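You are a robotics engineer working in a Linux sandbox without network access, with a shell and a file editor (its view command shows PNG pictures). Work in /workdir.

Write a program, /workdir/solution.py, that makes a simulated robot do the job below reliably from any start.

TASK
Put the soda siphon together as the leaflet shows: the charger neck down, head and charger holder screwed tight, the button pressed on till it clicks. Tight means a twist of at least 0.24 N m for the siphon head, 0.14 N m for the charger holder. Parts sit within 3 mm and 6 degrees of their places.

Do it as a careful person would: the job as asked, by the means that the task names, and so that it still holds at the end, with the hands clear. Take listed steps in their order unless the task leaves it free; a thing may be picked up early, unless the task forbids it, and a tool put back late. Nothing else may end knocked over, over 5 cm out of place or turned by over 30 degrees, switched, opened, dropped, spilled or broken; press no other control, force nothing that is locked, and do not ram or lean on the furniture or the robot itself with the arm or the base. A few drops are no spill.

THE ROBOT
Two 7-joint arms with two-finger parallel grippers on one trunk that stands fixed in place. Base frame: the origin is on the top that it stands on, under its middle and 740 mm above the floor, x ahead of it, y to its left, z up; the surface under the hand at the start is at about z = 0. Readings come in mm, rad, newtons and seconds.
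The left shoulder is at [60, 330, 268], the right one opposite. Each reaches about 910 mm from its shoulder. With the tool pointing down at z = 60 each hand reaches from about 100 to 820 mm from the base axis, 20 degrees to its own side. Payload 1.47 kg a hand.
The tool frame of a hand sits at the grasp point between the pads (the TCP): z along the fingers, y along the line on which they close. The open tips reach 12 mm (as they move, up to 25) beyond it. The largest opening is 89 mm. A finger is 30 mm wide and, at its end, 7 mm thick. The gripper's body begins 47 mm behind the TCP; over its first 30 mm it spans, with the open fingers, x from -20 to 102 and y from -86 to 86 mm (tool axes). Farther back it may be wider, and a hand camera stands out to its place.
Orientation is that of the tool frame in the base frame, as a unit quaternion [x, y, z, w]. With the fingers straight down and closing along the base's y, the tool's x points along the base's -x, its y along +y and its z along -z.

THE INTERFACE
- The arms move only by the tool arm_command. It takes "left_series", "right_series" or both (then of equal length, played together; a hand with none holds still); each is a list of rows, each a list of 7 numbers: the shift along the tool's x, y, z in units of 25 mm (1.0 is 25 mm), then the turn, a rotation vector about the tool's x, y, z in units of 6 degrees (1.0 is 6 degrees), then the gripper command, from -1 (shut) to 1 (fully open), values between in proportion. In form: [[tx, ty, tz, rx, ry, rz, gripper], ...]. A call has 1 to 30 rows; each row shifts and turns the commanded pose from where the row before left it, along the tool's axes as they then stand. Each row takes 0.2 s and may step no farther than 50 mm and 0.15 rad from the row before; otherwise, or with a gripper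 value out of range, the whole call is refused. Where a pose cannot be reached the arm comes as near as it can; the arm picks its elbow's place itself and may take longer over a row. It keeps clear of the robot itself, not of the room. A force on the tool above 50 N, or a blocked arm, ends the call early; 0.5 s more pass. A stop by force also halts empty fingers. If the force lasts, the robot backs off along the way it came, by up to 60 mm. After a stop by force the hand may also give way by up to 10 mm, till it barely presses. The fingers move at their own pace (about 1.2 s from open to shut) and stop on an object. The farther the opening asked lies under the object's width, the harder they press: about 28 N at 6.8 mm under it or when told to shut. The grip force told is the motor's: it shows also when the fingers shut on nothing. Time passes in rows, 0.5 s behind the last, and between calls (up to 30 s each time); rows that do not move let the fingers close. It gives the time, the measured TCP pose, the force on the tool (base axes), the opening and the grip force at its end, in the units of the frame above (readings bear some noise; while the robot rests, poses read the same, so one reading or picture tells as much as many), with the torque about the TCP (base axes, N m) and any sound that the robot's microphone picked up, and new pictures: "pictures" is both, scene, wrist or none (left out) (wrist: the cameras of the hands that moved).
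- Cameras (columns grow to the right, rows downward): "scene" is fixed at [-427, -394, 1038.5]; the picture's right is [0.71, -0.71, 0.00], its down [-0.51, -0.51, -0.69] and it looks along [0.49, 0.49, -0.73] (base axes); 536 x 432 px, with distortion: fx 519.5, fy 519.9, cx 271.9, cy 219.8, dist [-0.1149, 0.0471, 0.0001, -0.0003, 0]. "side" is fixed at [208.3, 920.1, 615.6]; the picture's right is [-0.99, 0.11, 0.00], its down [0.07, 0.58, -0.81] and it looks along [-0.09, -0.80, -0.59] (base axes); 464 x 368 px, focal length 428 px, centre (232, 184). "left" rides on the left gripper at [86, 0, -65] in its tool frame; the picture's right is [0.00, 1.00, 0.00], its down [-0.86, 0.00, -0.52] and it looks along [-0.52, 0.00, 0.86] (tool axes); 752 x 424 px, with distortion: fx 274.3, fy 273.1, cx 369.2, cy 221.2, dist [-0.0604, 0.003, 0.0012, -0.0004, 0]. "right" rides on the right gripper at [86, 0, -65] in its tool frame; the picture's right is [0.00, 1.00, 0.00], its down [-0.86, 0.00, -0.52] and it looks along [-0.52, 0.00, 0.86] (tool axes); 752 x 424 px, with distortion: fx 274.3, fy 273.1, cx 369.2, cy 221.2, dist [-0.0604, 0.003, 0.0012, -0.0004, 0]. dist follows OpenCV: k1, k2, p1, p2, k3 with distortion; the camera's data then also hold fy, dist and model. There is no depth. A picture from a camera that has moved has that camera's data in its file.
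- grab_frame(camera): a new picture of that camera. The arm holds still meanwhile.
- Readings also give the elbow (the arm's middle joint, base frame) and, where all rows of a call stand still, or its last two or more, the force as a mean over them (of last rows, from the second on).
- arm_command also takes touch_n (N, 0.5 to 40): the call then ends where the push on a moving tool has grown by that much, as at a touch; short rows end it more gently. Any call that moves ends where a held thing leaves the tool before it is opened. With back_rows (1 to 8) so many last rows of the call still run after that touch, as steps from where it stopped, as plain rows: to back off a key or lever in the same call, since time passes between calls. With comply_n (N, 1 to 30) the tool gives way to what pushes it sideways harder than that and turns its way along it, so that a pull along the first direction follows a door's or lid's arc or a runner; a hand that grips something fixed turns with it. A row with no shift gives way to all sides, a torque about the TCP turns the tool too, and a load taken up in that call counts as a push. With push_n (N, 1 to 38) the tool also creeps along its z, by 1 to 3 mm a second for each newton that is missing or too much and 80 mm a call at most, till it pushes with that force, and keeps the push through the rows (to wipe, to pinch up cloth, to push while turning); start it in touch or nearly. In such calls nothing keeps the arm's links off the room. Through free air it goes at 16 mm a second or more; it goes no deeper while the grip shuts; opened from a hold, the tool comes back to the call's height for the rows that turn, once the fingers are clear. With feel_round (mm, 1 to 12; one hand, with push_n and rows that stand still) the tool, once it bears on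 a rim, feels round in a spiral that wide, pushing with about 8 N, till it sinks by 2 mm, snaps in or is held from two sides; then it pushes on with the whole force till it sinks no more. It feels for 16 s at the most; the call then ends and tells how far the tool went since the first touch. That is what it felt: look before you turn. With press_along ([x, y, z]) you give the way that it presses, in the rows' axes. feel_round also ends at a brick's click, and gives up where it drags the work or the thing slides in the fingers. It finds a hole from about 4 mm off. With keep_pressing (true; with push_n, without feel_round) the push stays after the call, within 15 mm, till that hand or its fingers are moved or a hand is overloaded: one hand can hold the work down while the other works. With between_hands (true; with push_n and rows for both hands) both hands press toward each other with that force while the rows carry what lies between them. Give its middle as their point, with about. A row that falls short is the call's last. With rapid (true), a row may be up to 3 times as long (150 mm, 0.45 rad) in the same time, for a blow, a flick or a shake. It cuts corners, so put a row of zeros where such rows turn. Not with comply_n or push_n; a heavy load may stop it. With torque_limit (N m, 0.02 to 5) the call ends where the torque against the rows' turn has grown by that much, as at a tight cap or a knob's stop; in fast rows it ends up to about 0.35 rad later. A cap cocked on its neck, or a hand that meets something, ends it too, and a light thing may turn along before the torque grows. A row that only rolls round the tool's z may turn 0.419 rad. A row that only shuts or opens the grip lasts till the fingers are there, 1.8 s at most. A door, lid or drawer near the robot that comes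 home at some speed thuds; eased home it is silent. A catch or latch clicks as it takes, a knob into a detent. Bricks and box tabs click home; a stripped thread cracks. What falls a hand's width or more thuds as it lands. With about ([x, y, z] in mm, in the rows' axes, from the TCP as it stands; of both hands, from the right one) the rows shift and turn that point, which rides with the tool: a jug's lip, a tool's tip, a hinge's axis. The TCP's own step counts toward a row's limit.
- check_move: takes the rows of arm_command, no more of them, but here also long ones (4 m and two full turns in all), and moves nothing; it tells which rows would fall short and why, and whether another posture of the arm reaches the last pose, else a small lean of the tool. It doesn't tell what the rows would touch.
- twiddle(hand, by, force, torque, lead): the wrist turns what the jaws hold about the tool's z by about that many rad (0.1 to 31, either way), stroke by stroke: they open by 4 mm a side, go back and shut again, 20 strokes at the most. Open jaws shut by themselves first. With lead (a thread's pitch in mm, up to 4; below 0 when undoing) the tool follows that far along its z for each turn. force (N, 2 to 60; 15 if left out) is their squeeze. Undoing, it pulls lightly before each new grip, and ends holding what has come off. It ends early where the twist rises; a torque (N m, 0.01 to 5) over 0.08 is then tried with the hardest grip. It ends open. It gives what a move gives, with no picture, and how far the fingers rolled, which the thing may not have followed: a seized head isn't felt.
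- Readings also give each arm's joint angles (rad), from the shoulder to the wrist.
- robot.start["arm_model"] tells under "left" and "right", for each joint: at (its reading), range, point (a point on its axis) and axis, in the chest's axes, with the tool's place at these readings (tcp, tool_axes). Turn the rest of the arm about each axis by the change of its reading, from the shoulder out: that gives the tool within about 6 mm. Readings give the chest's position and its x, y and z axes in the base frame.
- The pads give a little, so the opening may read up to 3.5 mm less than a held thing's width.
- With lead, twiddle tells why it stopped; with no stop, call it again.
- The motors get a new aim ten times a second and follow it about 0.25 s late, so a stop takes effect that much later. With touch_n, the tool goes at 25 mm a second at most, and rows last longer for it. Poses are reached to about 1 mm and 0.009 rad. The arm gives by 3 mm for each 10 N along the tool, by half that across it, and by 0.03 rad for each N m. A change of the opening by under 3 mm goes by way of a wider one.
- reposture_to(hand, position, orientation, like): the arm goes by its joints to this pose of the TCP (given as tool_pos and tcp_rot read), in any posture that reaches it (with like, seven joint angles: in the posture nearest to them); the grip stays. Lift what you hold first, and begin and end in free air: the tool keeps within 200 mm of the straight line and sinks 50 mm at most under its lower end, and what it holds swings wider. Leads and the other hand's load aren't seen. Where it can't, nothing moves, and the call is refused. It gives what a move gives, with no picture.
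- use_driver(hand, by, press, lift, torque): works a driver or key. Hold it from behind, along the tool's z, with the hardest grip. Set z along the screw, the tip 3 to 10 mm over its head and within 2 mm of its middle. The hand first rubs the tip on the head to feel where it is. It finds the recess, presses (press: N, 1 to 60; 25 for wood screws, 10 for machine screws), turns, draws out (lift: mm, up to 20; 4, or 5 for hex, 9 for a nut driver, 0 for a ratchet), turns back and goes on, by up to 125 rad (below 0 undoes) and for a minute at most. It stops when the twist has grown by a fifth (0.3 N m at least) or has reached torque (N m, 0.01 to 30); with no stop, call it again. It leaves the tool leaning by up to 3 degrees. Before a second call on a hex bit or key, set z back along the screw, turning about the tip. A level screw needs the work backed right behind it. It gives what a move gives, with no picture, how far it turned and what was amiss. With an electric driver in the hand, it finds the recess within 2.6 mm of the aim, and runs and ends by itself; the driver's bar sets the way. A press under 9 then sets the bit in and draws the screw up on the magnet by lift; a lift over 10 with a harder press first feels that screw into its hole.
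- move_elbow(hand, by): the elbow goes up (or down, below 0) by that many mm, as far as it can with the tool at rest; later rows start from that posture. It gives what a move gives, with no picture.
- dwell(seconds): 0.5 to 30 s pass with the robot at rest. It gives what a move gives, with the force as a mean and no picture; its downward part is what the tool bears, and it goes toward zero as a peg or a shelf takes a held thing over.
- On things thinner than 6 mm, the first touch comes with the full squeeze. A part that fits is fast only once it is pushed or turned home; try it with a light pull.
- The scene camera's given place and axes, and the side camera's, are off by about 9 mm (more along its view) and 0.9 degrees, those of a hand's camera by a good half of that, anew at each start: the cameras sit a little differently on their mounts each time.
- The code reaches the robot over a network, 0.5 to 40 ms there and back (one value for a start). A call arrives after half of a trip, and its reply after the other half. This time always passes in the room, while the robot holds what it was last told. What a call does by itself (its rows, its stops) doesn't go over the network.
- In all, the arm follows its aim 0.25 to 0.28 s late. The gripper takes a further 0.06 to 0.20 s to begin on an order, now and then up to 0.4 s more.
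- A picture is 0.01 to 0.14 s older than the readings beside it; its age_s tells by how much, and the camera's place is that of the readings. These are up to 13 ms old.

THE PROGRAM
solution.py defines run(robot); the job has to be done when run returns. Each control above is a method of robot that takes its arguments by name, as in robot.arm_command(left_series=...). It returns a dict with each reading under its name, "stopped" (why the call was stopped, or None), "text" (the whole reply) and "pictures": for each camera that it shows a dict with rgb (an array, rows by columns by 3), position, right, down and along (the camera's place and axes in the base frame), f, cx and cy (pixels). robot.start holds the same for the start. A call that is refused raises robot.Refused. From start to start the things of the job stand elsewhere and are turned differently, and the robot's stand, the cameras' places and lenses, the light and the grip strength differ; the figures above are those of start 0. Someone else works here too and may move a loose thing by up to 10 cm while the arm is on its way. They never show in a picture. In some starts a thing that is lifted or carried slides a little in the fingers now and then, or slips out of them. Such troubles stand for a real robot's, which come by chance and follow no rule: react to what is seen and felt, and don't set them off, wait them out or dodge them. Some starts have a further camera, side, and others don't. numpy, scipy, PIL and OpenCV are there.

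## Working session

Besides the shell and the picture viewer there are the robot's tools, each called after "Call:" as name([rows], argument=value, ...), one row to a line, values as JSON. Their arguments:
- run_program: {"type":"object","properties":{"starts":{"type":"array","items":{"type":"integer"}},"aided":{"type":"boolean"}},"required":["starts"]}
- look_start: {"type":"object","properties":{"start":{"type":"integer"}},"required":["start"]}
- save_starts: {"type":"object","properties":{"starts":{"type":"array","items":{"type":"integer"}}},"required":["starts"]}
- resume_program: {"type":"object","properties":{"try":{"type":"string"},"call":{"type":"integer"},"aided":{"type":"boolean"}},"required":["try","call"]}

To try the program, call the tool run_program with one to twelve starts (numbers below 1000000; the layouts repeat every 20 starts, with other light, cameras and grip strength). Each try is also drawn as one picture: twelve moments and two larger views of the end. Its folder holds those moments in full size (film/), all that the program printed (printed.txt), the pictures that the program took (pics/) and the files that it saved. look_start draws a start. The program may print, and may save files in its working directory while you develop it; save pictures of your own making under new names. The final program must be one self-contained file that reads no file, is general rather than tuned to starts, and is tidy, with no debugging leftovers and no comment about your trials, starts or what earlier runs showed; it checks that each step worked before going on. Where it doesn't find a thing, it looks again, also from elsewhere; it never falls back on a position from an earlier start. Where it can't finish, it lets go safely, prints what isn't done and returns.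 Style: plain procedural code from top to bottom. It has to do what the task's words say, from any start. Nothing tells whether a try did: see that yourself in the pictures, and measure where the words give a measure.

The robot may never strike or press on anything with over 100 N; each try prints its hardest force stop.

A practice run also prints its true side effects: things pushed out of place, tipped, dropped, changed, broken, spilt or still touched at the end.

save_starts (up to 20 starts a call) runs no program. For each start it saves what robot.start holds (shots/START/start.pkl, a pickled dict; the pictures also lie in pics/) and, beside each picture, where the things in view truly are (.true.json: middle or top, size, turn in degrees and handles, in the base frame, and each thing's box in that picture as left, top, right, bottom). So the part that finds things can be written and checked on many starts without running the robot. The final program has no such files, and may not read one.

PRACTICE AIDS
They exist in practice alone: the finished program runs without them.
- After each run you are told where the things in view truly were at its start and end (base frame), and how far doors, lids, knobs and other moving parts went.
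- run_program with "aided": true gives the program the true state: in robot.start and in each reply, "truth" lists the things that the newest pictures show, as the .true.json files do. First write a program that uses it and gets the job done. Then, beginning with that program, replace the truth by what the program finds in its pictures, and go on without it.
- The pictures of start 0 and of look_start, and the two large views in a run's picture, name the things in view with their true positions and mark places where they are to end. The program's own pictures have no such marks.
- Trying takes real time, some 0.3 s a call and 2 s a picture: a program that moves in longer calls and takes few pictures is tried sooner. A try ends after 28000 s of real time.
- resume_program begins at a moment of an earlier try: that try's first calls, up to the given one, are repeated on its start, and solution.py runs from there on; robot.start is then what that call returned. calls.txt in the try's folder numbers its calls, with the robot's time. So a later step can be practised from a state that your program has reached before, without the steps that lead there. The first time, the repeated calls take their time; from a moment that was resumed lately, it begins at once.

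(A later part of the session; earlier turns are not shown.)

Call:
run_program(starts=[31,35,37,39,21,27,34,36], aided=true)

```text
start 31: the program ran to its end; ended at 754 s after 425 calls; force stops 0; side effects: none; picture: runs/027_start31/film.png
truly, at the start (base frame, mm): siphon bottle middle [229.0, 256.0, 70.0], turned 95.0 degrees; level tube middle [311.0, 612.0, 21.0], turned -87.0 degrees; riser tube middle [542.0, 464.0, 74.0], turned -126.0 degrees; gasket ring middle [123.0, 85.0, 4.0], turned -11.0 degrees; gas charger middle [153.0, 466.0, 32.0], turned -39.0 degrees; siphon head middle [-70.0, -68.0, 35.0], turned -57.0 degrees; push button middle [310.0, 348.0, 8.0], turned 145.0 degrees; charger holder middle [125.0, 245.0, 36.0], turned -26.0 degrees; soda siphon leaflet middle [549.0, 116.0, 133.0], turned -128.0 degrees; tube holder middle [542.0, 464.0, 38.0], turned -126.0 degrees
truly, at the end (base frame, mm): siphon bottle middle [243.0, 256.0, 70.0], turned 147.0 degrees; level tube middle [244.0, 256.0, 129.0], turned 125.0 degrees; riser tube middle [244.0, 255.0, 97.0], turned -156.0 degrees; gasket ring middle [244.0, 256.0, 156.0], turned -119.0 degrees; gas charger middle [243.0, 256.0, 206.0], turned -159.0 degrees; siphon head middle [243.0, 284.0, 163.0], turned 90.0 degrees; push button middle [243.0, 297.0, 182.0], turned 126.0 degrees; charger holder middle [243.0, 256.0, 210.0], turned 2.0 degrees
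 [ 0.  0. -1.]
[565]   above bottle [240.61 256.08   0.  ] 0.70 off truth [0.61 0.08 0.  ] true tilt 0 head off truth [0.31 0.45 0.  ] yaw 0 true tilt 0
[565]   seated holder [240.82 256.31 186.32] 0.81 off truth [0.82 0.31 0.32] true tilt 0 
[581]   shut on holder 35.0 25.3 [-0.6  0.  -0.3]
[587]   turned 5.39 of 5.40 z 251.0 [-1.9  0.5 11.8] T 0.03
[595]   shut on holder 35.4 24.7 [-0.6  0.1  0. ]
[601]   turned 5.39 of 5.40 z 247.5 [-1.5  0.9  9.3] T 0.05
[610]   shut on holder 36.2 24.5 [-0.7  0.8 -0.3]
[616]   turned 5.39 of 5.40 z 245.9 [-1.6  0.4 12. ] T 0.03
[625]   shut on holder 35.6 24.9 [ 0.3  0.2 -0.1]
[631]   turned 5.39 of 5.40 z 243.2 [-1.3  0.6 12.2] T 0.02
[640]   shut on holder 35.3 24.5 [-0.5 -0.6  0.1]
[645]   call left [243.6 256.6 241.9] F [-0.2 -0.1  1.4] Tz -0.02 w 35.3 24.7 stopped in row 17 (left hand): the torque grew by the amount asked; the commanded pose is  
[645]   turned 4.02 of 5.40 z 241.9 [-0.2 -0.1  1.4] T -0.02
[661]   above bottle [243.52 256.15   0.  ] 0.69 off truth [0.52 0.15 0.  ] true tilt 0 head off truth [ 0.52 -0.35  0.  ] yaw 0 true tilt 0
[661]   seated holder [243.92 256.26 174.44] 0.77 off truth [0.92 0.26 0.44] true tilt 0 
[674] plan_hold right right rating 21 [ 2.34  0.71 -0.85  2.65  0.31 -0.96 -2.61] tool z [ 0.46  0.8  -0.39]
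[686]   shut on bottle 59.1 24.7 [-0.2  0.8  0.5]
[689]   above bottle [244.27 256.01   0.  ] 0.67 off truth [1.27 0.01 0.  ] true tilt 0 head off truth [ 1.27 -0.49  0.  ] yaw 0 true tilt 0
[689]   seated holder [244.27 256.03 174.6 ] 0.73 off truth [1.27 0.03 0.6 ] true tilt 0 
[698]   shut on holder 35.6 24.9 [ 0.7 -0.7  0. ]
[702]   turned 0.04 of 0.05 z 237.1 [-1.9  0.8  7. ] T 0.19
[703]   turned 0.05 of 0.05 z 237.0 [-1.6 -0.3  5.1] T 0.22
[705]   turned 0.05 of 0.05 z 237.0 [-0.1  0.5  4.8] T 0.25
[706]   turned 0.00 of 0.00 z 237.0 [-2.1  0.2  4.1] T 0.21
[722]   above bottle [243.67 256.35   0.  ] 0.69 off truth [0.67 0.35 0.  ] true tilt 0 head off truth [ 0.67 -0.15  0.  ] yaw 0 true tilt 0
[722]   seated holder [244.07 256.29 174.62] 0.76 off truth [1.07 0.29 0.62] true tilt 0 
The holder is screwed on with 0.23 N m.
[735] plan_looking left rating 36 [ 0.29 -0.89 -0.    2.44 -0.    1.59 -2.5 ] tool z [ 0.  0. -1.]
[750]   look bottle [243.97 257.21   0.  ] 0.67 off truth [0.97 1.21 0.  ] true tilt 0 head off truth [0.97 0.71 0.  ] yaw 1 true tilt 0
[750]   seated button [243.39 298.04 173.53] 0.67 off truth [ 0.39  1.04 -0.47] true tilt 0 
The siphon is assembled.

start 35: the program ran to its end; ended at 730 s after 421 calls; force stops 0; side effects: none; picture: runs/027_start35/film.png
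truly, at the start (base frame, mm): siphon bottle middle [331.0, 156.0, 70.0], turned 136.0 degrees; level tube middle [294.0, 284.0, 21.0], turned -82.0 degrees; riser tube middle [311.0, 471.0, 74.0], turned -140.0 degrees; gasket ring middle [229.0, -26.0, 4.0], turned 98.0 degrees; gas charger middle [250.0, 204.0, 32.0], turned 64.0 degrees; siphon head middle [-66.0, -126.0, 35.0], turned 77.0 degrees; push button middle [228.0, 324.0, 8.0], turned 90.0 degrees; charger holder middle [175.0, 111.0, 36.0], turned -156.0 degrees; tube holder middle [311.0, 471.0, 38.0], turned -140.0 degrees; soda siphon leaflet middle [518.0, 59.0, 133.0], turned -128.0 degrees
truly, at the end (base frame, mm): siphon bottle middle [335.0, 178.0, 70.0], turned -108.0 degrees; level tube middle [335.0, 179.0, 129.0], turned -107.0 degrees; gasket ring middle [336.0, 179.0, 156.0], turned -28.0 degrees; gas charger middle [335.0, 178.0, 206.0], turned -82.0 degrees; siphon head middle [314.0, 196.0, 163.0], turned 140.0 degrees; push button middle [304.0, 204.0, 182.0], turned 23.0 degrees; charger holder middle [335.0, 178.0, 210.0], turned -59.0 degrees; tube holder middle [311.0, 471.0, 38.0], turned -140.0 degrees
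62] tool z [ 0.  0. -1.]
[544]   above bottle [335.99 167.81   0.  ] 0.64 off truth [0.99 0.81 0.  ] true tilt 0 head off truth [0.24 0.49 0.  ] yaw 0 true tilt 0
[544]   seated holder [335.57 168.06 187.38] 0.80 off truth [0.57 1.06 1.38] true tilt 0 
[560]   shut on holder 35.3 28.1 [ 0.7 -0.1  1.3]
[567]   turned 5.40 of 5.40 z 250.3 [0.  0.4 8.8] T 0.01
[577]   shut on holder 35.7 28.0 [ 0.4 -0.7  0.7]
[583]   turned 5.39 of 5.40 z 247.1 [-1.8  0.9 10.5] T 0.03
[593]   shut on holder 35.9 28.0 [ 0.2  0.5 -0.6]
[599]   turned 5.39 of 5.40 z 245.3 [-2.3 -1.6 10.2] T 0.04
[608]   shut on holder 35.6 28.2 [-0.6 -0.1  0.3]
[614]   turned 5.40 of 5.40 z 242.5 [-1.2 -0.5  9.9] T 0.05
[623]   shut on holder 34.9 27.7 [ 0.8 -0.9  0.1]
[630]   call right [335.  179.5 241.3] F [-0.2 -0.6  0.8] Tz -0.03 w 34.9 28.1 stopped in row 22 (right hand): the torque grew by the amount asked; the commanded pose is 
[630]   turned 5.18 of 5.40 z 241.3 [-0.2 -0.6  0.8] T -0.03
[644]   above bottle [336.19 178.85   0.  ] 0.69 off truth [1.19 0.85 0.  ] true tilt 0 head off truth [1.12 0.53 0.  ] yaw 0 true tilt 0
[644]   seated holder [336.1  179.15 174.8 ] 0.78 off truth [1.1  1.15 0.8 ] true tilt 0 
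[657] plan_hold left left rating 22 [ 0.06  0.65 -0.13  1.67  0.51  1.93  0.32] tool z [-0.8  -0.46 -0.39]
[667]   shut on bottle 59.4 27.6 [ 0.   0.2 -0.1]
[670]   above bottle [336.05 179.42   0.  ] 0.62 off truth [1.05 1.42 0.  ] true tilt 0 head off truth [0.99 1.1  0.  ] yaw 1 true tilt 0
[670]   seated holder [336.   179.27 174.83] 0.73 off truth [1.   1.27 0.83] true tilt 0 
[679]   shut on holder 35.1 27.8 [ 0.1 -0.6  0.1]
[682]   turned 0.05 of 0.05 z 238.1 [-0.4 -1.2  7.6] T 0.19
[684]   turned 0.05 of 0.05 z 238.0 [ 0.4 -2.5  6.4] T 0.22
[685]   turned 0.05 of 0.05 z 238.0 [-0.2 -2.3  5. ] T 0.23
[687]   turned 0.05 of 0.05 z 238.0 [ 0.  -3.1  4.1] T 0.24
[703]   above bottle [335.9  179.01   0.  ] 0.70 off truth [0.9  1.01 0.  ] true tilt 0 head off truth [0.83 0.69 0.  ] yaw 0 true tilt 0
[703]   seated holder [335.76 179.33 174.87] 0.79 off truth [0.76 1.33 0.87] true tilt 0 
The holder is screwed on with 0.23 N m.
[715] plan_looking left rating 36 [ 0.46 -0.47  0.    2.19  0.    1.42 -2.68] tool z [ 0.  0. -1.]
[726]   look bottle [335.76 178.11   0.  ] 0.65 off truth [0.76 0.11 0.  ] true tilt 0 head off truth [ 0.69 -0.21  0.  ] yaw 1 true tilt 0
[726]   seated button [303.64 203.99 173.98] 0.71 off truth [-0.36 -0.01 -0.02] true tilt 0 
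The siphon is assembled.

start 37: the program ran to its end; ended at 986 s after 570 calls; force stops 0; side effects: none; picture: runs/027_start37/film.png
truly, at the start (base frame, mm): siphon bottle middle [157.0, 64.0, 70.0], turned 125.0 degrees; level tube middle [188.0, 151.0, 21.0], turned -48.0 degrees; riser tube middle [334.0, 353.0, 74.0], turned -78.0 degrees; gas charger middle [210.0, 249.0, 32.0], turned 96.0 degrees; siphon head middle [335.0, -378.0, 35.0], turned -85.0 degrees; push button middle [107.0, -160.0, 8.0], turned 29.0 degrees; charger holder middle [13.0, -246.0, 36.0], turned 61.0 degrees; tube holder middle [334.0, 353.0, 38.0], turned -78.0 degrees; soda siphon leaflet middle [502.0, -14.0, 133.0], turned -100.0 degrees
truly, at the end (base frame, mm): siphon bottle middle [160.0, 58.0, 70.0], turned 56.0 degrees; level tube middle [160.0, 58.0, 129.0], turned 123.0 degrees; gas charger middle [160.0, 58.0, 206.0], turned 36.0 degrees; siphon head middle [162.0, 31.0, 163.0], turned -86.0 degrees; push button middle [163.0, 17.0, 182.0], turned 89.0 degrees; charger holder middle [13.0, -246.0, 36.0], turned 61.0 degrees
] plan_fetching holder left rating 28 [ 1.75  0.25 -0.1   2.21 -0.45  0.23 -2.47] tool z [ 0.08 -0.47 -0.88]
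[942]   check_move: left hand would fall short: row 3, 4 (row 3: the arm would meet the robot's body; short by 19.0 mm and 0.0 rad; no clear posture reaches the last pose from here; it does with the tool turned by [0.209
[942] plan_fetching holder left rating 25 [ 0.93  0.34  0.74  2.15 -0.97  0.38 -2.11] tool z [ 0.08 -0.47 -0.88]
[945]   check_move: left hand would fall short: row 3, 4 (row 3: the arm would meet the robot's body; short by 19.0 mm and 0.0 rad; no clear posture reaches the last pose from here; it does with the tool turned by [0.209
[945] plan_fetching holder left rating 23 [ 1.76  0.27 -0.05  2.11 -0.7   0.45 -1.89] tool z [ 0.24 -0.42 -0.88]
[947]   check_move: left hand would fall short: row 3, 4 (row 3: the arm would meet the robot's body; short by 21.0 mm and 0.0 rad; no clear posture reaches the last pose from here)
[947] plan_fetching holder left rating 18 [ 0.97  0.39  0.8   2.06 -1.07  0.65 -1.67] tool z [ 0.24 -0.42 -0.88]
[950]   check_move: left hand would fall short: row 3, 4 (row 3: the arm would meet the robot's body; short by 21.0 mm and 0.0 rad; no clear posture reaches the last pose from here)
[950] plan_fetching holder left rating 13 [1.53 0.26 0.11 2.16 0.61 0.33 2.14] tool z [-0.24 -0.42 -0.88]
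[960] refused left [  12.53 -244.78  136.46] [1.53 0.26 0.11 2.16 0.61 0.33 2.14] it found no way there; nothing moved
[960] plan_fetching holder left rating 13 [1.63 0.24 0.04 2.24 0.19 0.17 2.88] tool z [-0.08 -0.47 -0.88]
[960] refused left [  11.6  -244.44  136.46] [1.63 0.24 0.04 2.24 0.19 0.17 2.88] it found no way there; nothing moved
[960] plan_fetching holder right rating 12 [ 1.93 -0.85 -0.02  2.97  0.06  1.52  0.15] tool z [ 0.08 -0.47 -0.88]
[977]   check_move: right hand would fall short: row 3, 4 (row 3: the arm would meet the robot's body; short by 19.0 mm and 0.0 rad; no clear posture reaches the last pose from here; it does with the tool turned by [0.20
[977] plan_fetching holder right rating 10 [ 2.47 -0.99 -0.59  2.96 -0.26  1.56  0.55] tool z [ 0.08 -0.47 -0.88]
[979]   check_move: right hand would fall short: row 3, 4 (row 3: the arm would meet the robot's body; short by 19.0 mm and 0.0 rad; no clear posture reaches the last pose from here; it does with the tool turned by [0.20
Trouble: the arms found no way there.
[979] ^
Stopped, because time after time the arms found no way there. Not done: holder.

start 39: the program ran to its end; ended at 1286 s after 701 calls; force stops 0; side effects: none; picture: runs/027_start39/film.png
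truly, at the start (base frame, mm): siphon bottle middle [103.0, 232.0, 70.0], turned -156.0 degrees; level tube middle [241.0, 501.0, 21.0], turned 93.0 degrees; riser tube middle [455.0, 434.0, 74.0], turned -136.0 degrees; gasket ring middle [175.0, 151.0, 4.0], turned -96.0 degrees; gas charger middle [493.0, 276.0, 32.0], turned 136.0 degrees; siphon head middle [160.0, -36.0, 35.0], turned 25.0 degrees; push button middle [295.0, 280.0, 8.0], turned 30.0 degrees; charger holder middle [-135.0, 71.0, 36.0], turned 82.0 degrees; tube holder middle [455.0, 434.0, 38.0], turned -136.0 degrees
truly, at the end (base frame, mm): siphon bottle middle [265.0, 106.0, 70.0], turned -12.0 degrees; level tube middle [265.0, 105.0, 129.0], turned -31.0 degrees; riser tube middle [264.0, 106.0, 97.0], turned -115.0 degrees; gasket ring middle [264.0, 105.0, 156.0], turned -109.0 degrees; gas charger middle [265.0, 106.0, 206.0], turned 86.0 degrees; siphon head middle [237.0, 106.0, 163.0], turned 180.0 degrees; push button middle [224.0, 106.0, 182.0], turned -144.0 degrees; charger holder middle [265.0, 106.0, 210.0], turned 119.0 degrees
.40 of 5.40 z 246.0 [-0.4 -2.  10. ] T 0.01
[930]   shut on holder 35.6 27.5 [ 0.1 -1.3 -0.1]
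[937]   turned 5.40 of 5.40 z 244.3 [-0.7  0.  11.2] T 0.0
[945]   shut on holder 35.2 28.0 [0.1 0.8 1.4]
[950]   call right [264.8 104.7 241.2] F [-0.5 -0.9 -0.4] Tz -0.01 w 35.2 27.8 stopped in row 17 (right hand): the torque grew by the amount asked; the commanded pose is 
[950]   turned 4.00 of 5.40 z 241.2 [-0.5 -0.9 -0.4] T -0.01
[965]   above bottle [265.26 105.23   0.  ] 0.64 off truth [0.26 0.23 0.  ] true tilt 0 head off truth [-0.24  0.23  0.  ] yaw -0 true tilt 0
[965]   seated holder [265.07 105.7  175.46] 0.77 off truth [0.07 0.7  1.46] true tilt 0 
[976] plan_hold left left rating 22 [ 0.37  0.59 -0.14  1.77  0.53  1.89  0.32] tool z [-0.89 -0.24 -0.39]
[988]   shut on bottle 59.6 27.4 [0.4 0.2 0.2]
[990]   above bottle [264.75 106.69   0.  ] 0.57 off truth [-0.25  0.69  0.  ] true tilt 0 head off truth [0.25 0.69 0.  ] yaw -0 true tilt 0
[990]   seated holder [264.48 106.57 175.24] 0.70 off truth [-0.52  0.57  1.24] true tilt 0 
[1001]   shut on holder 35.6 27.9 [ 2.2 -2.1  0.4]
[1004]   turned 0.04 of 0.05 z 237.8 [ 0.1 -3.   6.5] T 0.14
[1005]   turned 0.05 of 0.05 z 237.8 [ 0.  -2.9  4.6] T 0.13
[1007]   turned 0.05 of 0.05 z 237.8 [ 0.3 -2.8  7. ] T 0.21
[1008]   turned 0.05 of 0.05 z 237.7 [ 0.6 -3.   5.3] T 0.19
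[1010]   turned 0.05 of 0.05 z 237.7 [ 1.2 -3.3  4.9] T 0.24
[1011]   turned 0.00 of 0.00 z 237.7 [ 1.2 -3.4  6.8] T 0.23
[1013]   turned 0.05 of 0.05 z 237.7 [-0.1 -2.2  7. ] T 0.21
[1029]   above bottle [264.51 106.21   0.  ] 0.64 off truth [-0.49  0.21  0.  ] true tilt 0 head off truth [0.01 0.21 0.  ] yaw -0 true tilt 0
[1029]   seated holder [264.47 106.56 175.28] 0.73 off truth [-0.53  0.56  1.28] true tilt 0 
The holder is screwed on with 0.23 N m.
[1041] plan_looking left rating 36 [ 0.76 -0.53  0.    2.23  0.    1.43 -2.38] tool z [ 0.  0. -1.]
[1049]   look bottle [265.01 106.44   0.  ] 0.65 off truth [0.01 0.44 0.  ] true tilt 0 head off truth [0.51 0.44 0.  ] yaw -1 true tilt 0
[1049]   seated button [222.71 106.64 182.06] 0.71 off truth [-1.29  0.64  8.06] true tilt 0 
Trouble: the button is not on its seat.
[1049] plan_fetching button left rating 29 [ 0.94 -0.71  0.    2.5   0.    1.35  0.93] tool z [ 0.  0. -1.]
[1058]   look button [226.46 105.14 182.06] 0.09 off truth [ 2.46 -0.86  8.06] true tilt 0 
Trouble: the button is not where it was.
[1058] ^
Stopped, because the button is nowhere to be seen. Not done: button.

start 21: the program ran to its end; ended at 839 s after 493 calls; force stops 0; side effects: none; picture: runs/027_start21/film.png
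truly, at the start (base frame, mm): siphon bottle middle [222.0, -381.0, 70.0], turned -95.0 degrees; level tube middle [179.0, 280.0, 21.0], turned -108.0 degrees; riser tube middle [114.0, 131.0, 74.0], turned -85.0 degrees; gasket ring middle [177.0, -507.0, 4.0], turned 84.0 degrees; gas charger middle [252.0, 239.0, 32.0], turned 33.0 degrees; siphon head middle [383.0, -376.0, 35.0], turned 27.0 degrees; push button middle [164.0, -142.0, 8.0], turned 124.0 degrees; charger holder middle [224.0, -190.0, 36.0], turned -172.0 degrees; soda siphon leaflet middle [519.0, -11.0, 133.0], turned -88.0 degrees
truly, at the end (base frame, mm): siphon bottle middle [234.0, -379.0, 70.0], turned -28.0 degrees; level tube middle [234.0, -379.0, 129.0], turned 25.0 degrees; riser tube middle [233.0, -378.0, 97.0], turned -20.0 degrees; gas charger middle [234.0, -379.0, 206.0], turned -30.0 degrees; siphon head middle [215.0, -400.0, 163.0], turned -131.0 degrees; push button middle [207.0, -410.0, 182.0], turned 67.0 degrees; charger holder middle [234.0, -379.0, 210.0], turned 13.0 degrees
28.09 -380.16    0.  ] 0.72 off truth [0.09 0.84 0.  ] true tilt 0 head off truth [-0.1   0.71 -0.  ] yaw -1 true tilt 0
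[651]   seated holder [ 228.07 -379.96  185.5 ] 0.78 off truth [ 0.07  1.04 -0.5 ] true tilt 0 
[668]   shut on holder 35.1 27.4 [-0.1 -0.1 -0.3]
[674]   turned 5.39 of 5.40 z 249.8 [-0.3  1.4  9.3] T 0.05
[682]   shut on holder 35.6 28.1 [-0.7 -0.3  0.2]
[688]   turned 5.39 of 5.40 z 247.0 [-0.9  1.6 10. ] T 0.01
[698]   shut on holder 36.3 28.3 [0.1 0.5 0.2]
[704]   turned 5.39 of 5.40 z 245.0 [-2.8  1.6 10.3] T 0.01
[712]   shut on holder 35.5 27.8 [0.4 0.  1.2]
[718]   turned 5.39 of 5.40 z 242.6 [-1.4  2.2 10.9] T 0.02
[727]   shut on holder 35.1 27.9 [ 0.  -0.6  0.6]
[732]   call right [ 233.6 -378.9  241.4] F [-1.1  0.5 -0.1] Tz 0.06 w 35.1 27.8 stopped in row 16 (right hand): the torque grew by the amount asked; the commanded pose is 
[732]   turned 3.62 of 5.40 z 241.4 [-1.1  0.5 -0.1] T 0.06
[746]   above bottle [ 233.72 -378.8     0.  ] 0.71 off truth [-0.28  0.2   0.  ] true tilt 0 head off truth [0.32 0.77 0.  ] yaw -0 true tilt 0
[746]   seated holder [ 234.02 -378.72  174.19] 0.74 off truth [0.02 0.28 0.19] true tilt 0 
[758] plan_hold left left rating 21 [ 0.04  1.22  1.2   2.15 -0.2  -0.25  2.  ] tool z [-0.24 -0.89 -0.39]
[773]   shut on bottle 60.0 26.6 [ 0.8 -0.3  1.2]
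[775]   above bottle [ 234.21 -378.56    0.  ] 0.68 off truth [0.21 0.44 0.  ] true tilt 0 head off truth [0.16 0.69 0.  ] yaw -1 true tilt 0
[775]   seated holder [ 234.38 -378.71  173.74] 0.72 off truth [ 0.38  0.29 -0.26] true tilt 0 
[784]   shut on holder 35.4 27.7 [-0.8 -0.5  0.3]
[787]   turned 0.04 of 0.05 z 235.5 [-1.6 -0.6  5.2] T 0.15
[789]   turned 0.05 of 0.05 z 235.4 [-0.5 -0.9  5. ] T 0.18
[790]   turned 0.06 of 0.05 z 235.4 [-2.2  0.6  7. ] T 0.25
[792]   turned 0.00 of 0.00 z 235.4 [-2.6  1.3  6.5] T 0.24
[807]   above bottle [ 234.02 -378.88    0.  ] 0.69 off truth [0.02 0.12 0.  ] true tilt 0 head off truth [0.98 0.37 0.  ] yaw -1 true tilt 0
[807]   seated holder [ 234.48 -378.74  173.35] 0.74 off truth [ 0.48  0.26 -0.65] true tilt 0 
The holder is screwed on with 0.22 N m.
[819] plan_looking right rating 36 [-0.19 -0.95  0.    2.46  0.    1.63  2.6 ] tool z [ 0.  0. -1.]
[835]   look bottle [ 233.79 -378.16    0.  ] 0.65 off truth [-0.21  0.84  0.  ] true tilt 0 head off truth [0.75 1.09 0.  ] yaw -1 true tilt 0
[835]   seated button [ 206.31 -408.52  173.74] 0.68 off truth [-0.69  1.48 -0.26] true tilt 0 
The siphon is assembled.

start 27: the program ran to its end; ended at 873 s after 543 calls; force stops 0; side effects: none; picture: runs/027_start27/film.png
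truly, at the start (base frame, mm): siphon bottle middle [165.0, -130.0, 70.0], turned 137.0 degrees; level tube middle [269.0, -97.0, 21.0], turned 78.0 degrees; riser tube middle [197.0, 96.0, 74.0], turned -85.0 degrees; gasket ring middle [304.0, -600.0, 4.0], turned 104.0 degrees; gas charger middle [414.0, 10.0, 32.0], turned -60.0 degrees; siphon head middle [301.0, -260.0, 35.0], turned -114.0 degrees; push button middle [176.0, -598.0, 8.0], turned -55.0 degrees; charger holder middle [207.0, -330.0, 36.0], turned 57.0 degrees; soda siphon leaflet middle [493.0, -284.0, 133.0], turned -88.0 degrees; tube holder middle [197.0, 96.0, 38.0], turned -85.0 degrees
truly, at the end (base frame, mm): siphon bottle middle [185.0, -144.0, 70.0], turned 139.0 degrees; level tube middle [185.0, -144.0, 129.0], turned 120.0 degrees; riser tube middle [186.0, -143.0, 97.0], turned 79.0 degrees; gas charger middle [185.0, -144.0, 206.0], turned 170.0 degrees; siphon head middle [158.0, -138.0, 163.0], turned 168.0 degrees; push button middle [145.0, -135.0, 182.0], turned 31.0 degrees; charger holder middle [185.0, -144.0, 210.0], turned 44.0 degrees
l left [ 182.6 -143.3  241.6] F [1.8 0.4 0.4] Tz -0.04 w 36.1 25.5 stopped in row 5 (left hand): the torque grew by the amount asked; the commanded pose is n 
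[757]   turned 0.98 of 1.80 z 241.6 [1.8 0.4 0.4] T -0.04
[766]   call left [ 183.1 -143.6  297.8] F [ 0.1 -0.8 -0.3] Tz 0.0 w 71.1 0.1  ['left hand out of reach, approached as far as the arm can: row 11 (row 11: the arm would meet the other arm; short by 1.0 mm and 0.122 rad)']
[768]   above bottle [ 184.96 -144.4     0.  ] 0.68 off truth [-0.04 -0.4   0.  ] true tilt 0 head off truth [-0.03 -0.15  0.  ] yaw -1 true tilt 0
[768]   seated holder [ 185.05 -144.74  173.98] 0.69 off truth [ 0.05 -0.74 -0.02] true tilt 0 
[781] plan_hold right right rating 21 [ 0.21  0.12 -0.34  2.51  0.62  1.62  0.28] tool z [-0.65  0.65 -0.39]
[793]   shut on bottle 59.3 25.4 [ 0.  -0.2  1.1]
[796]   above bottle [ 185.01 -144.44    0.  ] 0.66 off truth [ 0.01 -0.44  0.  ] true tilt 0 head off truth [ 0.02 -1.19  0.  ] yaw -1 true tilt 0
[796]   seated holder [ 185.   -144.65  173.9 ] 0.65 off truth [ 0.   -0.65 -0.1 ] true tilt 0 
[807]   shut on holder 35.6 25.2 [-1.1  1.   0.9]
[810]   turned 0.04 of 0.05 z 236.2 [-0.6  2.5  4.8] T 0.21
[812]   turned 0.05 of 0.05 z 236.2 [-0.4  1.8  6.5] T 0.12
[814]   turned 0.05 of 0.05 z 236.2 [-2.3  3.2  6.6] T 0.19
[815]   turned 0.06 of 0.05 z 236.1 [-0.8  2.8  5.1] T 0.24
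[816]   turned 0.00 of 0.00 z 236.1 [-0.2  1.2  6. ] T 0.21
[818]   turned 0.05 of 0.05 z 236.1 [-1.9  2.7  7.1] T 0.16
[819]   turned 0.05 of 0.05 z 236.1 [-1.8  1.4  4.9] T 0.14
[821]   turned 0.05 of 0.05 z 236.0 [-1.6  2.   7.2] T 0.25
[822]   turned 0.00 of 0.00 z 236.0 [-1.4  2.2  5.1] T 0.18
[824]   turned 0.05 of 0.05 z 235.9 [-1.1  1.6  5.1] T 0.2
[825]   turned 0.05 of 0.05 z 235.9 [-1.5  2.1  6.7] T 0.25
[827]   turned 0.00 of 0.00 z 235.9 [-1.7  2.8  7.2] T 0.22
[842]   above bottle [ 185.44 -144.36    0.  ] 0.65 off truth [ 0.44 -0.36  0.  ] true tilt 0 head off truth [ 0.54 -0.64  0.  ] yaw -0 true tilt 0
[842]   seated holder [ 185.71 -144.83  173.83] 0.67 off truth [ 0.71 -0.83 -0.17] true tilt 0 
The holder is screwed on with 0.22 N m.
[853] plan_looking left rating 36 [ 1.25  0.07  0.    1.66 -0.    1.41 -1.89] tool z [ 0.  0. -1.]
[867]   look bottle [ 185.99 -143.44   -0.  ] 0.66 off truth [ 0.99  0.56 -0.  ] true tilt 0 head off truth [1.1  0.28 0.  ] yaw -0 true tilt 0
[867]   seated button [ 145.51 -134.88  174.21] 0.70 off truth [0.51 0.12 0.21] true tilt 0 
The siphon is assembled.

start 34: the program ran to its end; ended at 815 s after 476 calls; force stops 0; side effects: none; picture: runs/027_start34/film.png
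truly, at the start (base frame, mm): siphon bottle middle [128.0, -173.0, 70.0], turned 62.0 degrees; level tube middle [58.0, 178.0, 21.0], turned 74.0 degrees; riser tube middle [182.0, 90.0, 74.0], turned -121.0 degrees; gasket ring middle [379.0, -382.0, 4.0], turned -8.0 degrees; gas charger middle [379.0, 202.0, 32.0], turned 134.0 degrees; siphon head middle [313.0, -292.0, 35.0], turned -35.0 degrees; push button middle [298.0, -137.0, 8.0], turned 93.0 degrees; charger holder middle [204.0, -401.0, 36.0], turned -19.0 degrees; soda siphon leaflet middle [548.0, -63.0, 133.0], turned -109.0 degrees; tube holder middle [182.0, 90.0, 38.0], turned -121.0 degrees
truly, at the end (base frame, mm): siphon bottle middle [130.0, -163.0, 70.0], turned -119.0 degrees; level tube middle [130.0, -162.0, 129.0], turned 4.0 degrees; riser tube middle [130.0, -162.0, 97.0], turned 75.0 degrees; gasket ring middle [130.0, -162.0, 156.0], turned 143.0 degrees; gas charger middle [129.0, -163.0, 206.0], turned -109.0 degrees; siphon head middle [109.0, -181.0, 163.0], turned -138.0 degrees; push button middle [99.0, -190.0, 182.0], turned 130.0 degrees; charger holder middle [130.0, -163.0, 210.0], turned 80.0 degrees

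[658]   turned 5.39 of 5.40 z 238.7 [-0.6  1.2 10.4] T 0.07
[668]   shut on holder 36.0 26.1 [-1.5  0.7  0.8]
[671]   call right [ 130.8 -163.2  241. ] F [-1.4 -0.9  0.8] Tz -0.01 w 36.0 26.0 stopped in row 4 (right hand): the torque grew by the amount asked; the commanded pose is  
[671]   turned 0.80 of 5.40 z 241.0 [-1.4 -0.9  0.8] T -0.01
[683]   above bottle [ 131.49 -163.69    0.  ] 0.74 off truth [0.49 0.31 0.  ] true tilt 0 head off truth [ 0.42 -0.02  0.  ] yaw -0 true tilt 0
[683]   seated holder [ 131.54 -163.2   173.28] 0.76 off truth [ 0.54  0.8  -0.72] true tilt 0 
[700]   shut on holder 35.2 26.1 [-1.4  0.7  0.6]
[704]   turned 3.30 of 3.30 z 241.2 [0.8 0.2 0. ] T -0.02
[718]   above bottle [ 130.98 -163.93    0.  ] 0.68 off truth [0.98 0.07 0.  ] true tilt 0 head off truth [ 0.87 -0.68  0.  ] yaw -0 true tilt 0
[718]   seated holder [ 130.88 -163.58  173.36] 0.75 off truth [ 0.88  0.42 -0.64] true tilt 0 
[731] plan_hold left left rating 21 [ 0.92  0.87 -0.08  1.32  0.86  1.86  0.68] tool z [-0.92  0.   -0.39]
[744]   shut on bottle 59.6 25.4 [-0.4  0.   0.1]
[746]   above bottle [ 130.63 -162.7     0.  ] 0.65 off truth [0.63 0.3  0.  ] true tilt 0 head off truth [ 0.2 -0.1  0. ] yaw 1 true tilt 0
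[746]   seated holder [ 130.82 -162.52  173.29] 0.73 off truth [ 0.82  0.48 -0.71] true tilt 0 
[758]   shut on holder 35.5 26.2 [-0.5  0.6  0.3]
[761]   turned 0.04 of 0.05 z 236.3 [-0.8  0.4  6.6] T 0.17
[762]   turned 0.05 of 0.05 z 236.3 [-0.9 -0.6  6.9] T 0.2
[764]   turned 0.05 of 0.05 z 236.2 [-1.8  0.2  3.8] T 0.22
[766]   turned 0.05 of 0.05 z 236.0 [-1.6  1.5  6.1] T 0.2
[767]   turned 0.05 of 0.05 z 235.7 [-0.1 -1.8  6.7] T 0.14
[769]   turned 0.05 of 0.05 z 235.6 [-0.5 -1.3  6.7] T 0.23
[770]   turned 0.05 of 0.05 z 235.6 [ 1.3 -0.7  7. ] T 0.25
[772]   turned 0.00 of 0.00 z 235.6 [ 2.4 -0.8  6.2] T 0.25
[788]   above bottle [ 130.67 -162.61    0.  ] 0.69 off truth [0.67 0.39 0.  ] true tilt 0 head off truth [ 1.23 -0.01  0.  ] yaw 0 true tilt 0
[788]   seated holder [ 130.59 -162.2   173.46] 0.73 off truth [ 0.59  0.8  -0.54] true tilt 0 
The holder is screwed on with 0.24 N m.
[800] plan_looking right rating 36 [ 1.03 -0.99  0.    2.48  0.    1.65 -2.11] tool z [ 0.  0. -1.]
[810]   look bottle [ 131.1  -162.54    0.  ] 0.65 off truth [1.1  0.46 0.  ] true tilt 0 head off truth [1.66 0.05 0.  ] yaw -0 true tilt 0
[810]   seated button [ 100.44 -189.84  173.66] 0.71 off truth [ 1.44  0.16 -0.34] true tilt 0 
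The siphon is assembled.

start 36: the program ran to its end; ended at 765 s after 461 calls; force stops 0; side effects: none; picture: runs/027_start36/film.png
truly, at the start (base frame, mm): siphon bottle middle [254.0, -195.0, 70.0], turned -139.0 degrees; level tube middle [178.0, 162.0, 21.0], turned 145.0 degrees; riser tube middle [226.0, 390.0, 74.0], turned -52.0 degrees; gasket ring middle [66.0, -99.0, 4.0], turned -109.0 degrees; gas charger middle [144.0, 108.0, 32.0], turned -70.0 degrees; siphon head middle [196.0, -407.0, 35.0], turned 29.0 degrees; push button middle [233.0, -117.0, 8.0], turned -48.0 degrees; charger holder middle [169.0, -183.0, 36.0], turned -102.0 degrees; soda siphon leaflet middle [540.0, -30.0, 133.0], turned -78.0 degrees; tube holder middle [226.0, 390.0, 38.0], turned -52.0 degrees
truly, at the end (base frame, mm): siphon bottle middle [266.0, -201.0, 70.0], turned -88.0 degrees; level tube middle [266.0, -201.0, 129.0], turned 177.0 degrees; riser tube middle [266.0, -201.0, 97.0], turned 21.0 degrees; gas charger middle [266.0, -200.0, 206.0], turned -171.0 degrees; siphon head middle [241.0, -189.0, 163.0], turned 155.0 degrees; push button middle [229.0, -183.0, 182.0], turned -152.0 degrees; charger holder middle [266.0, -201.0, 210.0], turned -42.0 degrees
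4]   shut on holder 35.6 23.6 [0.8 0.6 0.5]
[608]   turned 3.60 of 3.60 z 247.3 [-0.7  0.4  8.5] T 0.01
[617]   shut on holder 35.7 23.5 [ 1.5 -0.2  0.4]
[621]   turned 3.60 of 3.60 z 245.0 [ 0.8  1.6 10.8] T 0.04
[630]   shut on holder 35.6 24.6 [ 1.1 -0.3  1.4]
[635]   turned 3.60 of 3.60 z 243.2 [0.5 1.6 9.9] T 0.03
[644]   shut on holder 35.5 23.8 [0.8 0.4 1. ]
[649]   turned 3.59 of 3.60 z 242.4 [1.5 0.  8.1] T 0.08
[657]   shut on holder 35.9 24.1 [1.7 0.1 1.2]
[660]   call left [ 262.8 -201.4  240.8] F [0.1 1.  1.2] Tz -0.01 w 35.3 24.2 stopped in row 7 (left hand): the torque grew by the amount asked; the commanded pose is n 
[660]   turned 1.38 of 3.60 z 240.8 [0.1 1.  1.2] T -0.01
[673]   above bottle [ 266.11 -200.59    0.  ] 0.61 off truth [-0.89 -0.59  0.  ] true tilt 0 head off truth [-0.61 -0.54  0.  ] yaw 0 true tilt 0
[673]   seated holder [ 266.97 -200.78  175.48] 0.71 off truth [-0.03 -0.78  1.48] true tilt 0 
[683] plan_hold right right rating 22 [ 0.06  0.46 -0.15  1.99  0.45  1.83  0.24] tool z [-0.8   0.46 -0.39]
[695]   shut on bottle 59.7 23.5 [-0.5  0.2  0.1]
[697]   above bottle [ 266.2  -201.92    0.  ] 0.67 off truth [ 0.2  -0.92  0.  ] true tilt 0 head off truth [ 0.28 -1.3   0.  ] yaw -0 true tilt 0
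[697]   seated holder [ 266.44 -201.84  174.97] 0.71 off truth [ 0.44 -0.84  0.97] true tilt 0 
[708]   shut on holder 36.0 23.8 [0.6 0.5 1. ]
[711]   turned 0.04 of 0.05 z 237.6 [0.8 1.7 6.9] T 0.14
[712]   turned 0.05 of 0.05 z 237.4 [1.3 0.9 6.3] T 0.13
[714]   turned 0.05 of 0.05 z 237.3 [0.6 0.7 6.2] T 0.12
[716]   turned 0.05 of 0.05 z 237.0 [-0.7  0.5  7.2] T 0.08
[717]   turned 0.05 of 0.05 z 236.7 [0.  1.5 7.3] T 0.14
[718]   turned 0.05 of 0.05 z 236.7 [-1.3  1.1  4.9] T 0.21
[720]   turned 0.05 of 0.05 z 236.7 [-0.1  0.6  6.5] T 0.22
[722]   turned 0.05 of 0.05 z 236.6 [0.1 0.8 6.5] T 0.24
[738]   above bottle [ 265.69 -201.39    0.  ] 0.62 off truth [-0.31 -0.39  0.  ] true tilt 0 head off truth [-0.23 -0.77  0.  ] yaw -0 true tilt 0
[738]   seated holder [ 266.44 -201.65  175.48] 0.71 off truth [ 0.44 -0.65  1.48] true tilt 0 
The holder is screwed on with 0.22 N m.
[748] plan_looking left rating 36 [ 1.15  0.39  0.    1.24 -0.    1.51 -1.99] tool z [ 0.  0. -1.]
[759]   look bottle [ 266.88 -200.61    0.  ] 0.64 off truth [0.88 0.39 0.  ] true tilt 0 head off truth [0.96 0.01 0.  ] yaw -0 true tilt 0
[759]   seated button [ 229.14 -182.82  174.5 ] 0.68 off truth [0.14 0.18 0.5 ] true tilt 0 
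The siphon is assembled.
```

```bash
cd /workdir; for r in runs/027_*; do echo "== $r"; grep -E "^Trouble|^While|^At the end|screwed on|rest |refused|no route|POSTURE|out of reach" $r/printed.txt | cut -c1-200 | sort | uniq -c | sort -k1,1nr | head -12; done; grep -n "holder" runs/027_start37/printed.txt | head -30 | cut -c1-330; grep -A1 "plan_fetching holder" runs/027_start37/printed.txt | head -30 | cut -c1-330
```

```text
== runs/027_start21
      1 The head is screwed on with 0.39 N m.
      1 The holder is screwed on with 0.22 N m.
      1 Trouble: the charger left the fingers.
      1 Trouble: the level tube left the fingers.
      1 [129]   rest level tube 55.211640321323145 55.211640321323145 0.0 0.0
      1 [546]   POSTURE differs [ 0.46 -0.03  0.02  1.64 -0.14  1.4   2.29] [ 0.77 -0.03 -0.29  1.64 -0.15  1.4   2.29]
      1 [579]   rest charger 48.448489234655995 30.613800938002495 1.5707963267948963 1.5707963267948963
== runs/027_start27
      1 The head is screwed on with 0.40 N m.
      1 The holder is screwed on with 0.22 N m.
      1 Trouble: the fingers missed the level tube.
      1 Trouble: the level tube is not where it was.
      1 [114]   rest level tube 64.45416182949867 64.45416182949867 0.0 0.0
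      1 [766]   call left [ 183.1 -143.6  297.8] F [ 0.1 -0.8 -0.3] Tz 0.0 w 71.1 0.1  ['left hand out of reach, approached as far as the arm can: row 11 (row 11: the arm would meet the other arm; short by 1.
== runs/027_start31
      1 The head is screwed on with 0.39 N m.
      1 The holder is screwed on with 0.23 N m.
== runs/027_start34
      1 The head is screwed on with 0.40 N m.
      1 The holder is screwed on with 0.24 N m.
      1 Trouble: the gasket does not go in.
== runs/027_start35
      1 The head is screwed on with 0.38 N m.
      1 The holder is screwed on with 0.23 N m.
== runs/027_start36
      1 The head is screwed on with 0.38 N m.
      1 The holder is screwed on with 0.22 N m.
== runs/027_start37
      9 Trouble: the arms found no way there.
      1 The head is screwed on with 0.39 N m.
      1 [500] refused left [  16.37 -214.73  151.35] [1.52 0.15 0.09 2.22 0.53 0.43 1.63] it found no way there; nothing moved
      1 [504] refused left [  11.6  -244.44  136.46] [1.63 0.24 0.04 2.24 0.19 0.17 2.88] it found no way there; nothing moved
      1 [559] refused left [  11.65 -232.57  139.67] [1.53 0.23 0.1  2.17 0.59 0.39 1.96] it found no way there; nothing moved
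      1 [562] refused left [  11.6  -244.44  136.46] [1.63 0.24 0.04 2.24 0.19 0.17 2.88] it found no way there; nothing moved
      1 [618] refused left [ -12.09 -234.52  139.38] [1.56 0.23 0.13 2.18 0.57 0.34 2.07] it found no way there; nothing moved
      1 [621] refused left [  11.6  -244.44  136.46] [1.63 0.24 0.04 2.24 0.19 0.17 2.88] it found no way there; nothing moved
      1 [675] refused left [  10.13 -219.92  149.59] [1.49 0.18 0.13 2.2  0.54 0.43 1.76] it found no way there; nothing moved
      1 [678] refused left [  11.6  -244.44  136.46] [1.63 0.24 0.04 2.24 0.19 0.17 2.88] it found no way there; nothing moved
      1 [732] refused left [ -11.57 -242.43  132.64] [1.59 0.26 0.1  2.17 0.59 0.3  2.2 ] it found no way there; nothing moved
      1 [735] refused left [  11.6  -244.44  136.46] [1.63 0.24 0.04 2.24 0.19 0.17 2.88] it found no way there; nothing moved
== runs/027_start39
      2 Trouble: the level tube left the fingers.
      1 The head is screwed on with 0.37 N m.
      1 The holder is screwed on with 0.23 N m.
      1 Trouble: the button is not on its seat.
      1 Trouble: the button is not where it was.
      1 Trouble: the charger left the fingers.
      1 Trouble: the riser tube left the fingers.
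      1 [230]   rest level tube 67.99727463578836 67.99727463578836 0.0 0.0
      1 [298]   rest level tube 37.394564465384114 37.394564465384114 1.42 1.42
      1 [384]   rest riser tube 27.73332384368924 27.73332384368924 1.4999999999999998 1.4999999999999998
      1 [790]   rest charger 45.397051389594715 34.35773651422053 1.5707963267948963 1.5707963267948963
9:[66] found holder [  11.11 -247.24    0.  ] 0.61 off [-1.89 -1.24  0.  ]
12:[66] site None 23.011387325060024 [('level tube', ('right', 32)), ('riser tube', ('left', 35)), ('gasket', ('left', 29)), ('head', ('right', 31)), ('left', 27), ('button', ('left', 32)), ('charger', ('left', 17)), ('holder', ('left', 28)), ('left', 27)]
111:[478] plan_fetching holder left rating 28 [ 1.75  0.25 -0.1   2.21 -0.45  0.23 -2.47] tool z [ 0.08 -0.47 -0.88]
113:[487] plan_fetching holder left rating 25 [ 0.93  0.34  0.74  2.15 -0.97  0.38 -2.11] tool z [ 0.08 -0.47 -0.88]
115:[490] plan_fetching holder left rating 23 [ 1.76  0.27 -0.05  2.11 -0.7   0.45 -1.89] tool z [ 0.24 -0.42 -0.88]
117:[492] plan_fetching holder left rating 18 [ 0.97  0.39  0.8   2.06 -1.07  0.65 -1.67] tool z [ 0.24 -0.42 -0.88]
119:[495] plan_fetching holder left rating 13 [1.53 0.26 0.11 2.16 0.61 0.33 2.14] tool z [-0.24 -0.42 -0.88]
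121:[500] plan_fetching holder left rating 13 [1.63 0.24 0.04 2.24 0.19 0.17 2.88] tool z [-0.08 -0.47 -0.88]
123:[504] plan_fetching holder right rating 12 [ 1.93 -0.85 -0.02  2.97  0.06  1.52  0.15] tool z [ 0.08 -0.47 -0.88]
125:[520] plan_fetching holder right rating 10 [ 2.47 -0.99 -0.59  2.96 -0.26  1.56  0.55] tool z [ 0.08 -0.47 -0.88]
129:[523] plan_fetching holder left rating 28 [ 1.75  0.25 -0.1   2.21 -0.45  0.23 -2.47] tool z [ 0.08 -0.47 -0.88]
131:[545] plan_fetching holder left rating 25 [ 0.93  0.34  0.74  2.15 -0.97  0.38 -2.11] tool z [ 0.08 -0.47 -0.88]
133:[548] plan_fetching holder left rating 23 [ 1.76  0.27 -0.05  2.11 -0.7   0.45 -1.89] tool z [ 0.24 -0.42 -0.88]
135:[551] plan_fetching holder left rating 18 [ 0.97  0.39  0.8   2.06 -1.07  0.65 -1.67] tool z [ 0.24 -0.42 -0.88]
137:[554] plan_fetching holder left rating 13 [1.53 0.26 0.11 2.16 0.61 0.33 2.14] tool z [-0.24 -0.42 -0.88]
139:[559] plan_fetching holder left rating 13 [1.63 0.24 0.04 2.24 0.19 0.17 2.88] tool z [-0.08 -0.47 -0.88]
141:[562] plan_fetching holder right rating 12 [ 1.93 -0.85 -0.02  2.97  0.06  1.52  0.15] tool z [ 0.08 -0.47 -0.88]
143:[578] plan_fetching holder right rating 10 [ 2.47 -0.99 -0.59  2.96 -0.26  1.56  0.55] tool z [ 0.08 -0.47 -0.88]
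147:[580] plan_fetching holder left rating 28 [ 1.75  0.25 -0.1   2.21 -0.45  0.23 -2.47] tool z [ 0.08 -0.47 -0.88]
149:[604] plan_fetching holder left rating 25 [ 0.93  0.34  0.74  2.15 -0.97  0.38 -2.11] tool z [ 0.08 -0.47 -0.88]
151:[607] plan_fetching holder left rating 23 [ 1.76  0.27 -0.05  2.11 -0.7   0.45 -1.89] tool z [ 0.24 -0.42 -0.88]
153:[610] plan_fetching holder left rating 18 [ 0.97  0.39  0.8   2.06 -1.07  0.65 -1.67] tool z [ 0.24 -0.42 -0.88]
155:[612] plan_fetching holder left rating 13 [1.53 0.26 0.11 2.16 0.61 0.33 2.14] tool z [-0.24 -0.42 -0.88]
157:[618] plan_fetching holder left rating 13 [1.63 0.24 0.04 2.24 0.19 0.17 2.88] tool z [-0.08 -0.47 -0.88]
159:[621] plan_fetching holder right rating 12 [ 1.93 -0.85 -0.02  2.97  0.06  1.52  0.15] tool z [ 0.08 -0.47 -0.88]
161:[636] plan_fetching holder right rating 10 [ 2.47 -0.99 -0.59  2.96 -0.26  1.56  0.55] tool z [ 0.08 -0.47 -0.88]
165:[638] plan_fetching holder left rating 28 [ 1.75  0.25 -0.1   2.21 -0.45  0.23 -2.47] tool z [ 0.08 -0.47 -0.88]
167:[661] plan_fetching holder left rating 25 [ 0.93  0.34  0.74  2.15 -0.97  0.38 -2.11] tool z [ 0.08 -0.47 -0.88]
169:[664] plan_fetching holder left rating 23 [ 1.76  0.27 -0.05  2.11 -0.7   0.45 -1.89] tool z [ 0.24 -0.42 -0.88]
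171:[667] plan_fetching holder left rating 18 [ 0.97  0.39  0.8   2.06 -1.07  0.65 -1.67] tool z [ 0.24 -0.42 -0.88]
[478] plan_fetching holder left rating 28 [ 1.75  0.25 -0.1   2.21 -0.45  0.23 -2.47] tool z [ 0.08 -0.47 -0.88]
[487]   check_move: left hand would fall short: row 3, 4 (row 3: the arm would meet the robot's body; short by 20.0 mm and 0.0 rad; no clear posture reaches the last pose from here; it does with the tool turned by [0.209
[487] plan_fetching holder left rating 25 [ 0.93  0.34  0.74  2.15 -0.97  0.38 -2.11] tool z [ 0.08 -0.47 -0.88]
[490]   check_move: left hand would fall short: row 3, 4 (row 3: the arm would meet the robot's body; short by 19.0 mm and 0.0 rad; no clear posture reaches the last pose from here; it does with the tool turned by [0.209
[490] plan_fetching holder left rating 23 [ 1.76  0.27 -0.05  2.11 -0.7   0.45 -1.89] tool z [ 0.24 -0.42 -0.88]
[492]   check_move: left hand would fall short: row 3, 4 (row 3: the arm would meet the robot's body; short by 21.0 mm and 0.0 rad; no clear posture reaches the last pose from here)
[492] plan_fetching holder left rating 18 [ 0.97  0.39  0.8   2.06 -1.07  0.65 -1.67] tool z [ 0.24 -0.42 -0.88]
[495]   check_move: left hand would fall short: row 3, 4 (row 3: the arm would meet the robot's body; short by 21.0 mm and 0.0 rad; no clear posture reaches the last pose from here)
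[495] plan_fetching holder left rating 13 [1.53 0.26 0.11 2.16 0.61 0.33 2.14] tool z [-0.24 -0.42 -0.88]
[500] refused left [  16.37 -214.73  151.35] [1.52 0.15 0.09 2.22 0.53 0.43 1.63] it found no way there; nothing moved
[500] plan_fetching holder left rating 13 [1.63 0.24 0.04 2.24 0.19 0.17 2.88] tool z [-0.08 -0.47 -0.88]
[504] refused left [  11.6  -244.44  136.46] [1.63 0.24 0.04 2.24 0.19 0.17 2.88] it found no way there; nothing moved
[504] plan_fetching holder right rating 12 [ 1.93 -0.85 -0.02  2.97  0.06  1.52  0.15] tool z [ 0.08 -0.47 -0.88]
[520]   check_move: right hand would fall short: row 3, 4 (row 3: the arm would meet the robot's body; short by 19.0 mm and 0.0 rad; no clear posture reaches the last pose from here; it does with the tool turned by [0.20
[520] plan_fetching holder right rating 10 [ 2.47 -0.99 -0.59  2.96 -0.26  1.56  0.55] tool z [ 0.08 -0.47 -0.88]
[523]   check_move: right hand would fall short: row 3, 4 (row 3: the arm would meet the robot's body; short by 19.0 mm and 0.0 rad; no clear posture reaches the last pose from here; it does with the tool turned by [0.20
--
[523] plan_fetching holder left rating 28 [ 1.75  0.25 -0.1   2.21 -0.45  0.23 -2.47] tool z [ 0.08 -0.47 -0.88]
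[545]   check_move: left hand would fall short: row 3, 4 (row 3: the arm would meet the robot's body; short by 19.0 mm and 0.0 rad; no clear posture reaches the last pose from here; it does with the tool turned by [0.209
[545] plan_fetching holder left rating 25 [ 0.93  0.34  0.74  2.15 -0.97  0.38 -2.11] tool z [ 0.08 -0.47 -0.88]
[548]   check_move: left hand would fall short: row 3, 4 (row 3: the arm would meet the robot's body; short by 19.0 mm and 0.0 rad; no clear posture reaches the last pose from here; it does with the tool turned by [0.209
[548] plan_fetching holder left rating 23 [ 1.76  0.27 -0.05  2.11 -0.7   0.45 -1.89] tool z [ 0.24 -0.42 -0.88]
[551]   check_move: left hand would fall short: row 3, 4 (row 3: the arm would meet the robot's body; short by 21.0 mm and 0.0 rad; no clear posture reaches the last pose from here)
[551] plan_fetching holder left rating 18 [ 0.97  0.39  0.8   2.06 -1.07  0.65 -1.67] tool z [ 0.24 -0.42 -0.88]
[554]   check_move: left hand would fall short: row 3, 4 (row 3: the arm would meet the robot's body; short by 21.0 mm and 0.0 rad; no clear posture reaches the last pose from here)
[554] plan_fetching holder left rating 13 [1.53 0.26 0.11 2.16 0.61 0.33 2.14] tool z [-0.24 -0.42 -0.88]
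[559] refused left [  11.65 -232.57  139.67] [1.53 0.23 0.1  2.17 0.59 0.39 1.96] it found no way there; nothing moved
[559] plan_fetching holder left rating 13 [1.63 0.24 0.04 2.24 0.19 0.17 2.88] tool z [-0.08 -0.47 -0.88]
[562] refused left [  11.6  -244.44  136.46] [1.63 0.24 0.04 2.24 0.19 0.17 2.88] it found no way there; nothing moved
[562] plan_fetching holder right rating 12 [ 1.93 -0.85 -0.02  2.97  0.06  1.52  0.15] tool z [ 0.08 -0.47 -0.88]
```

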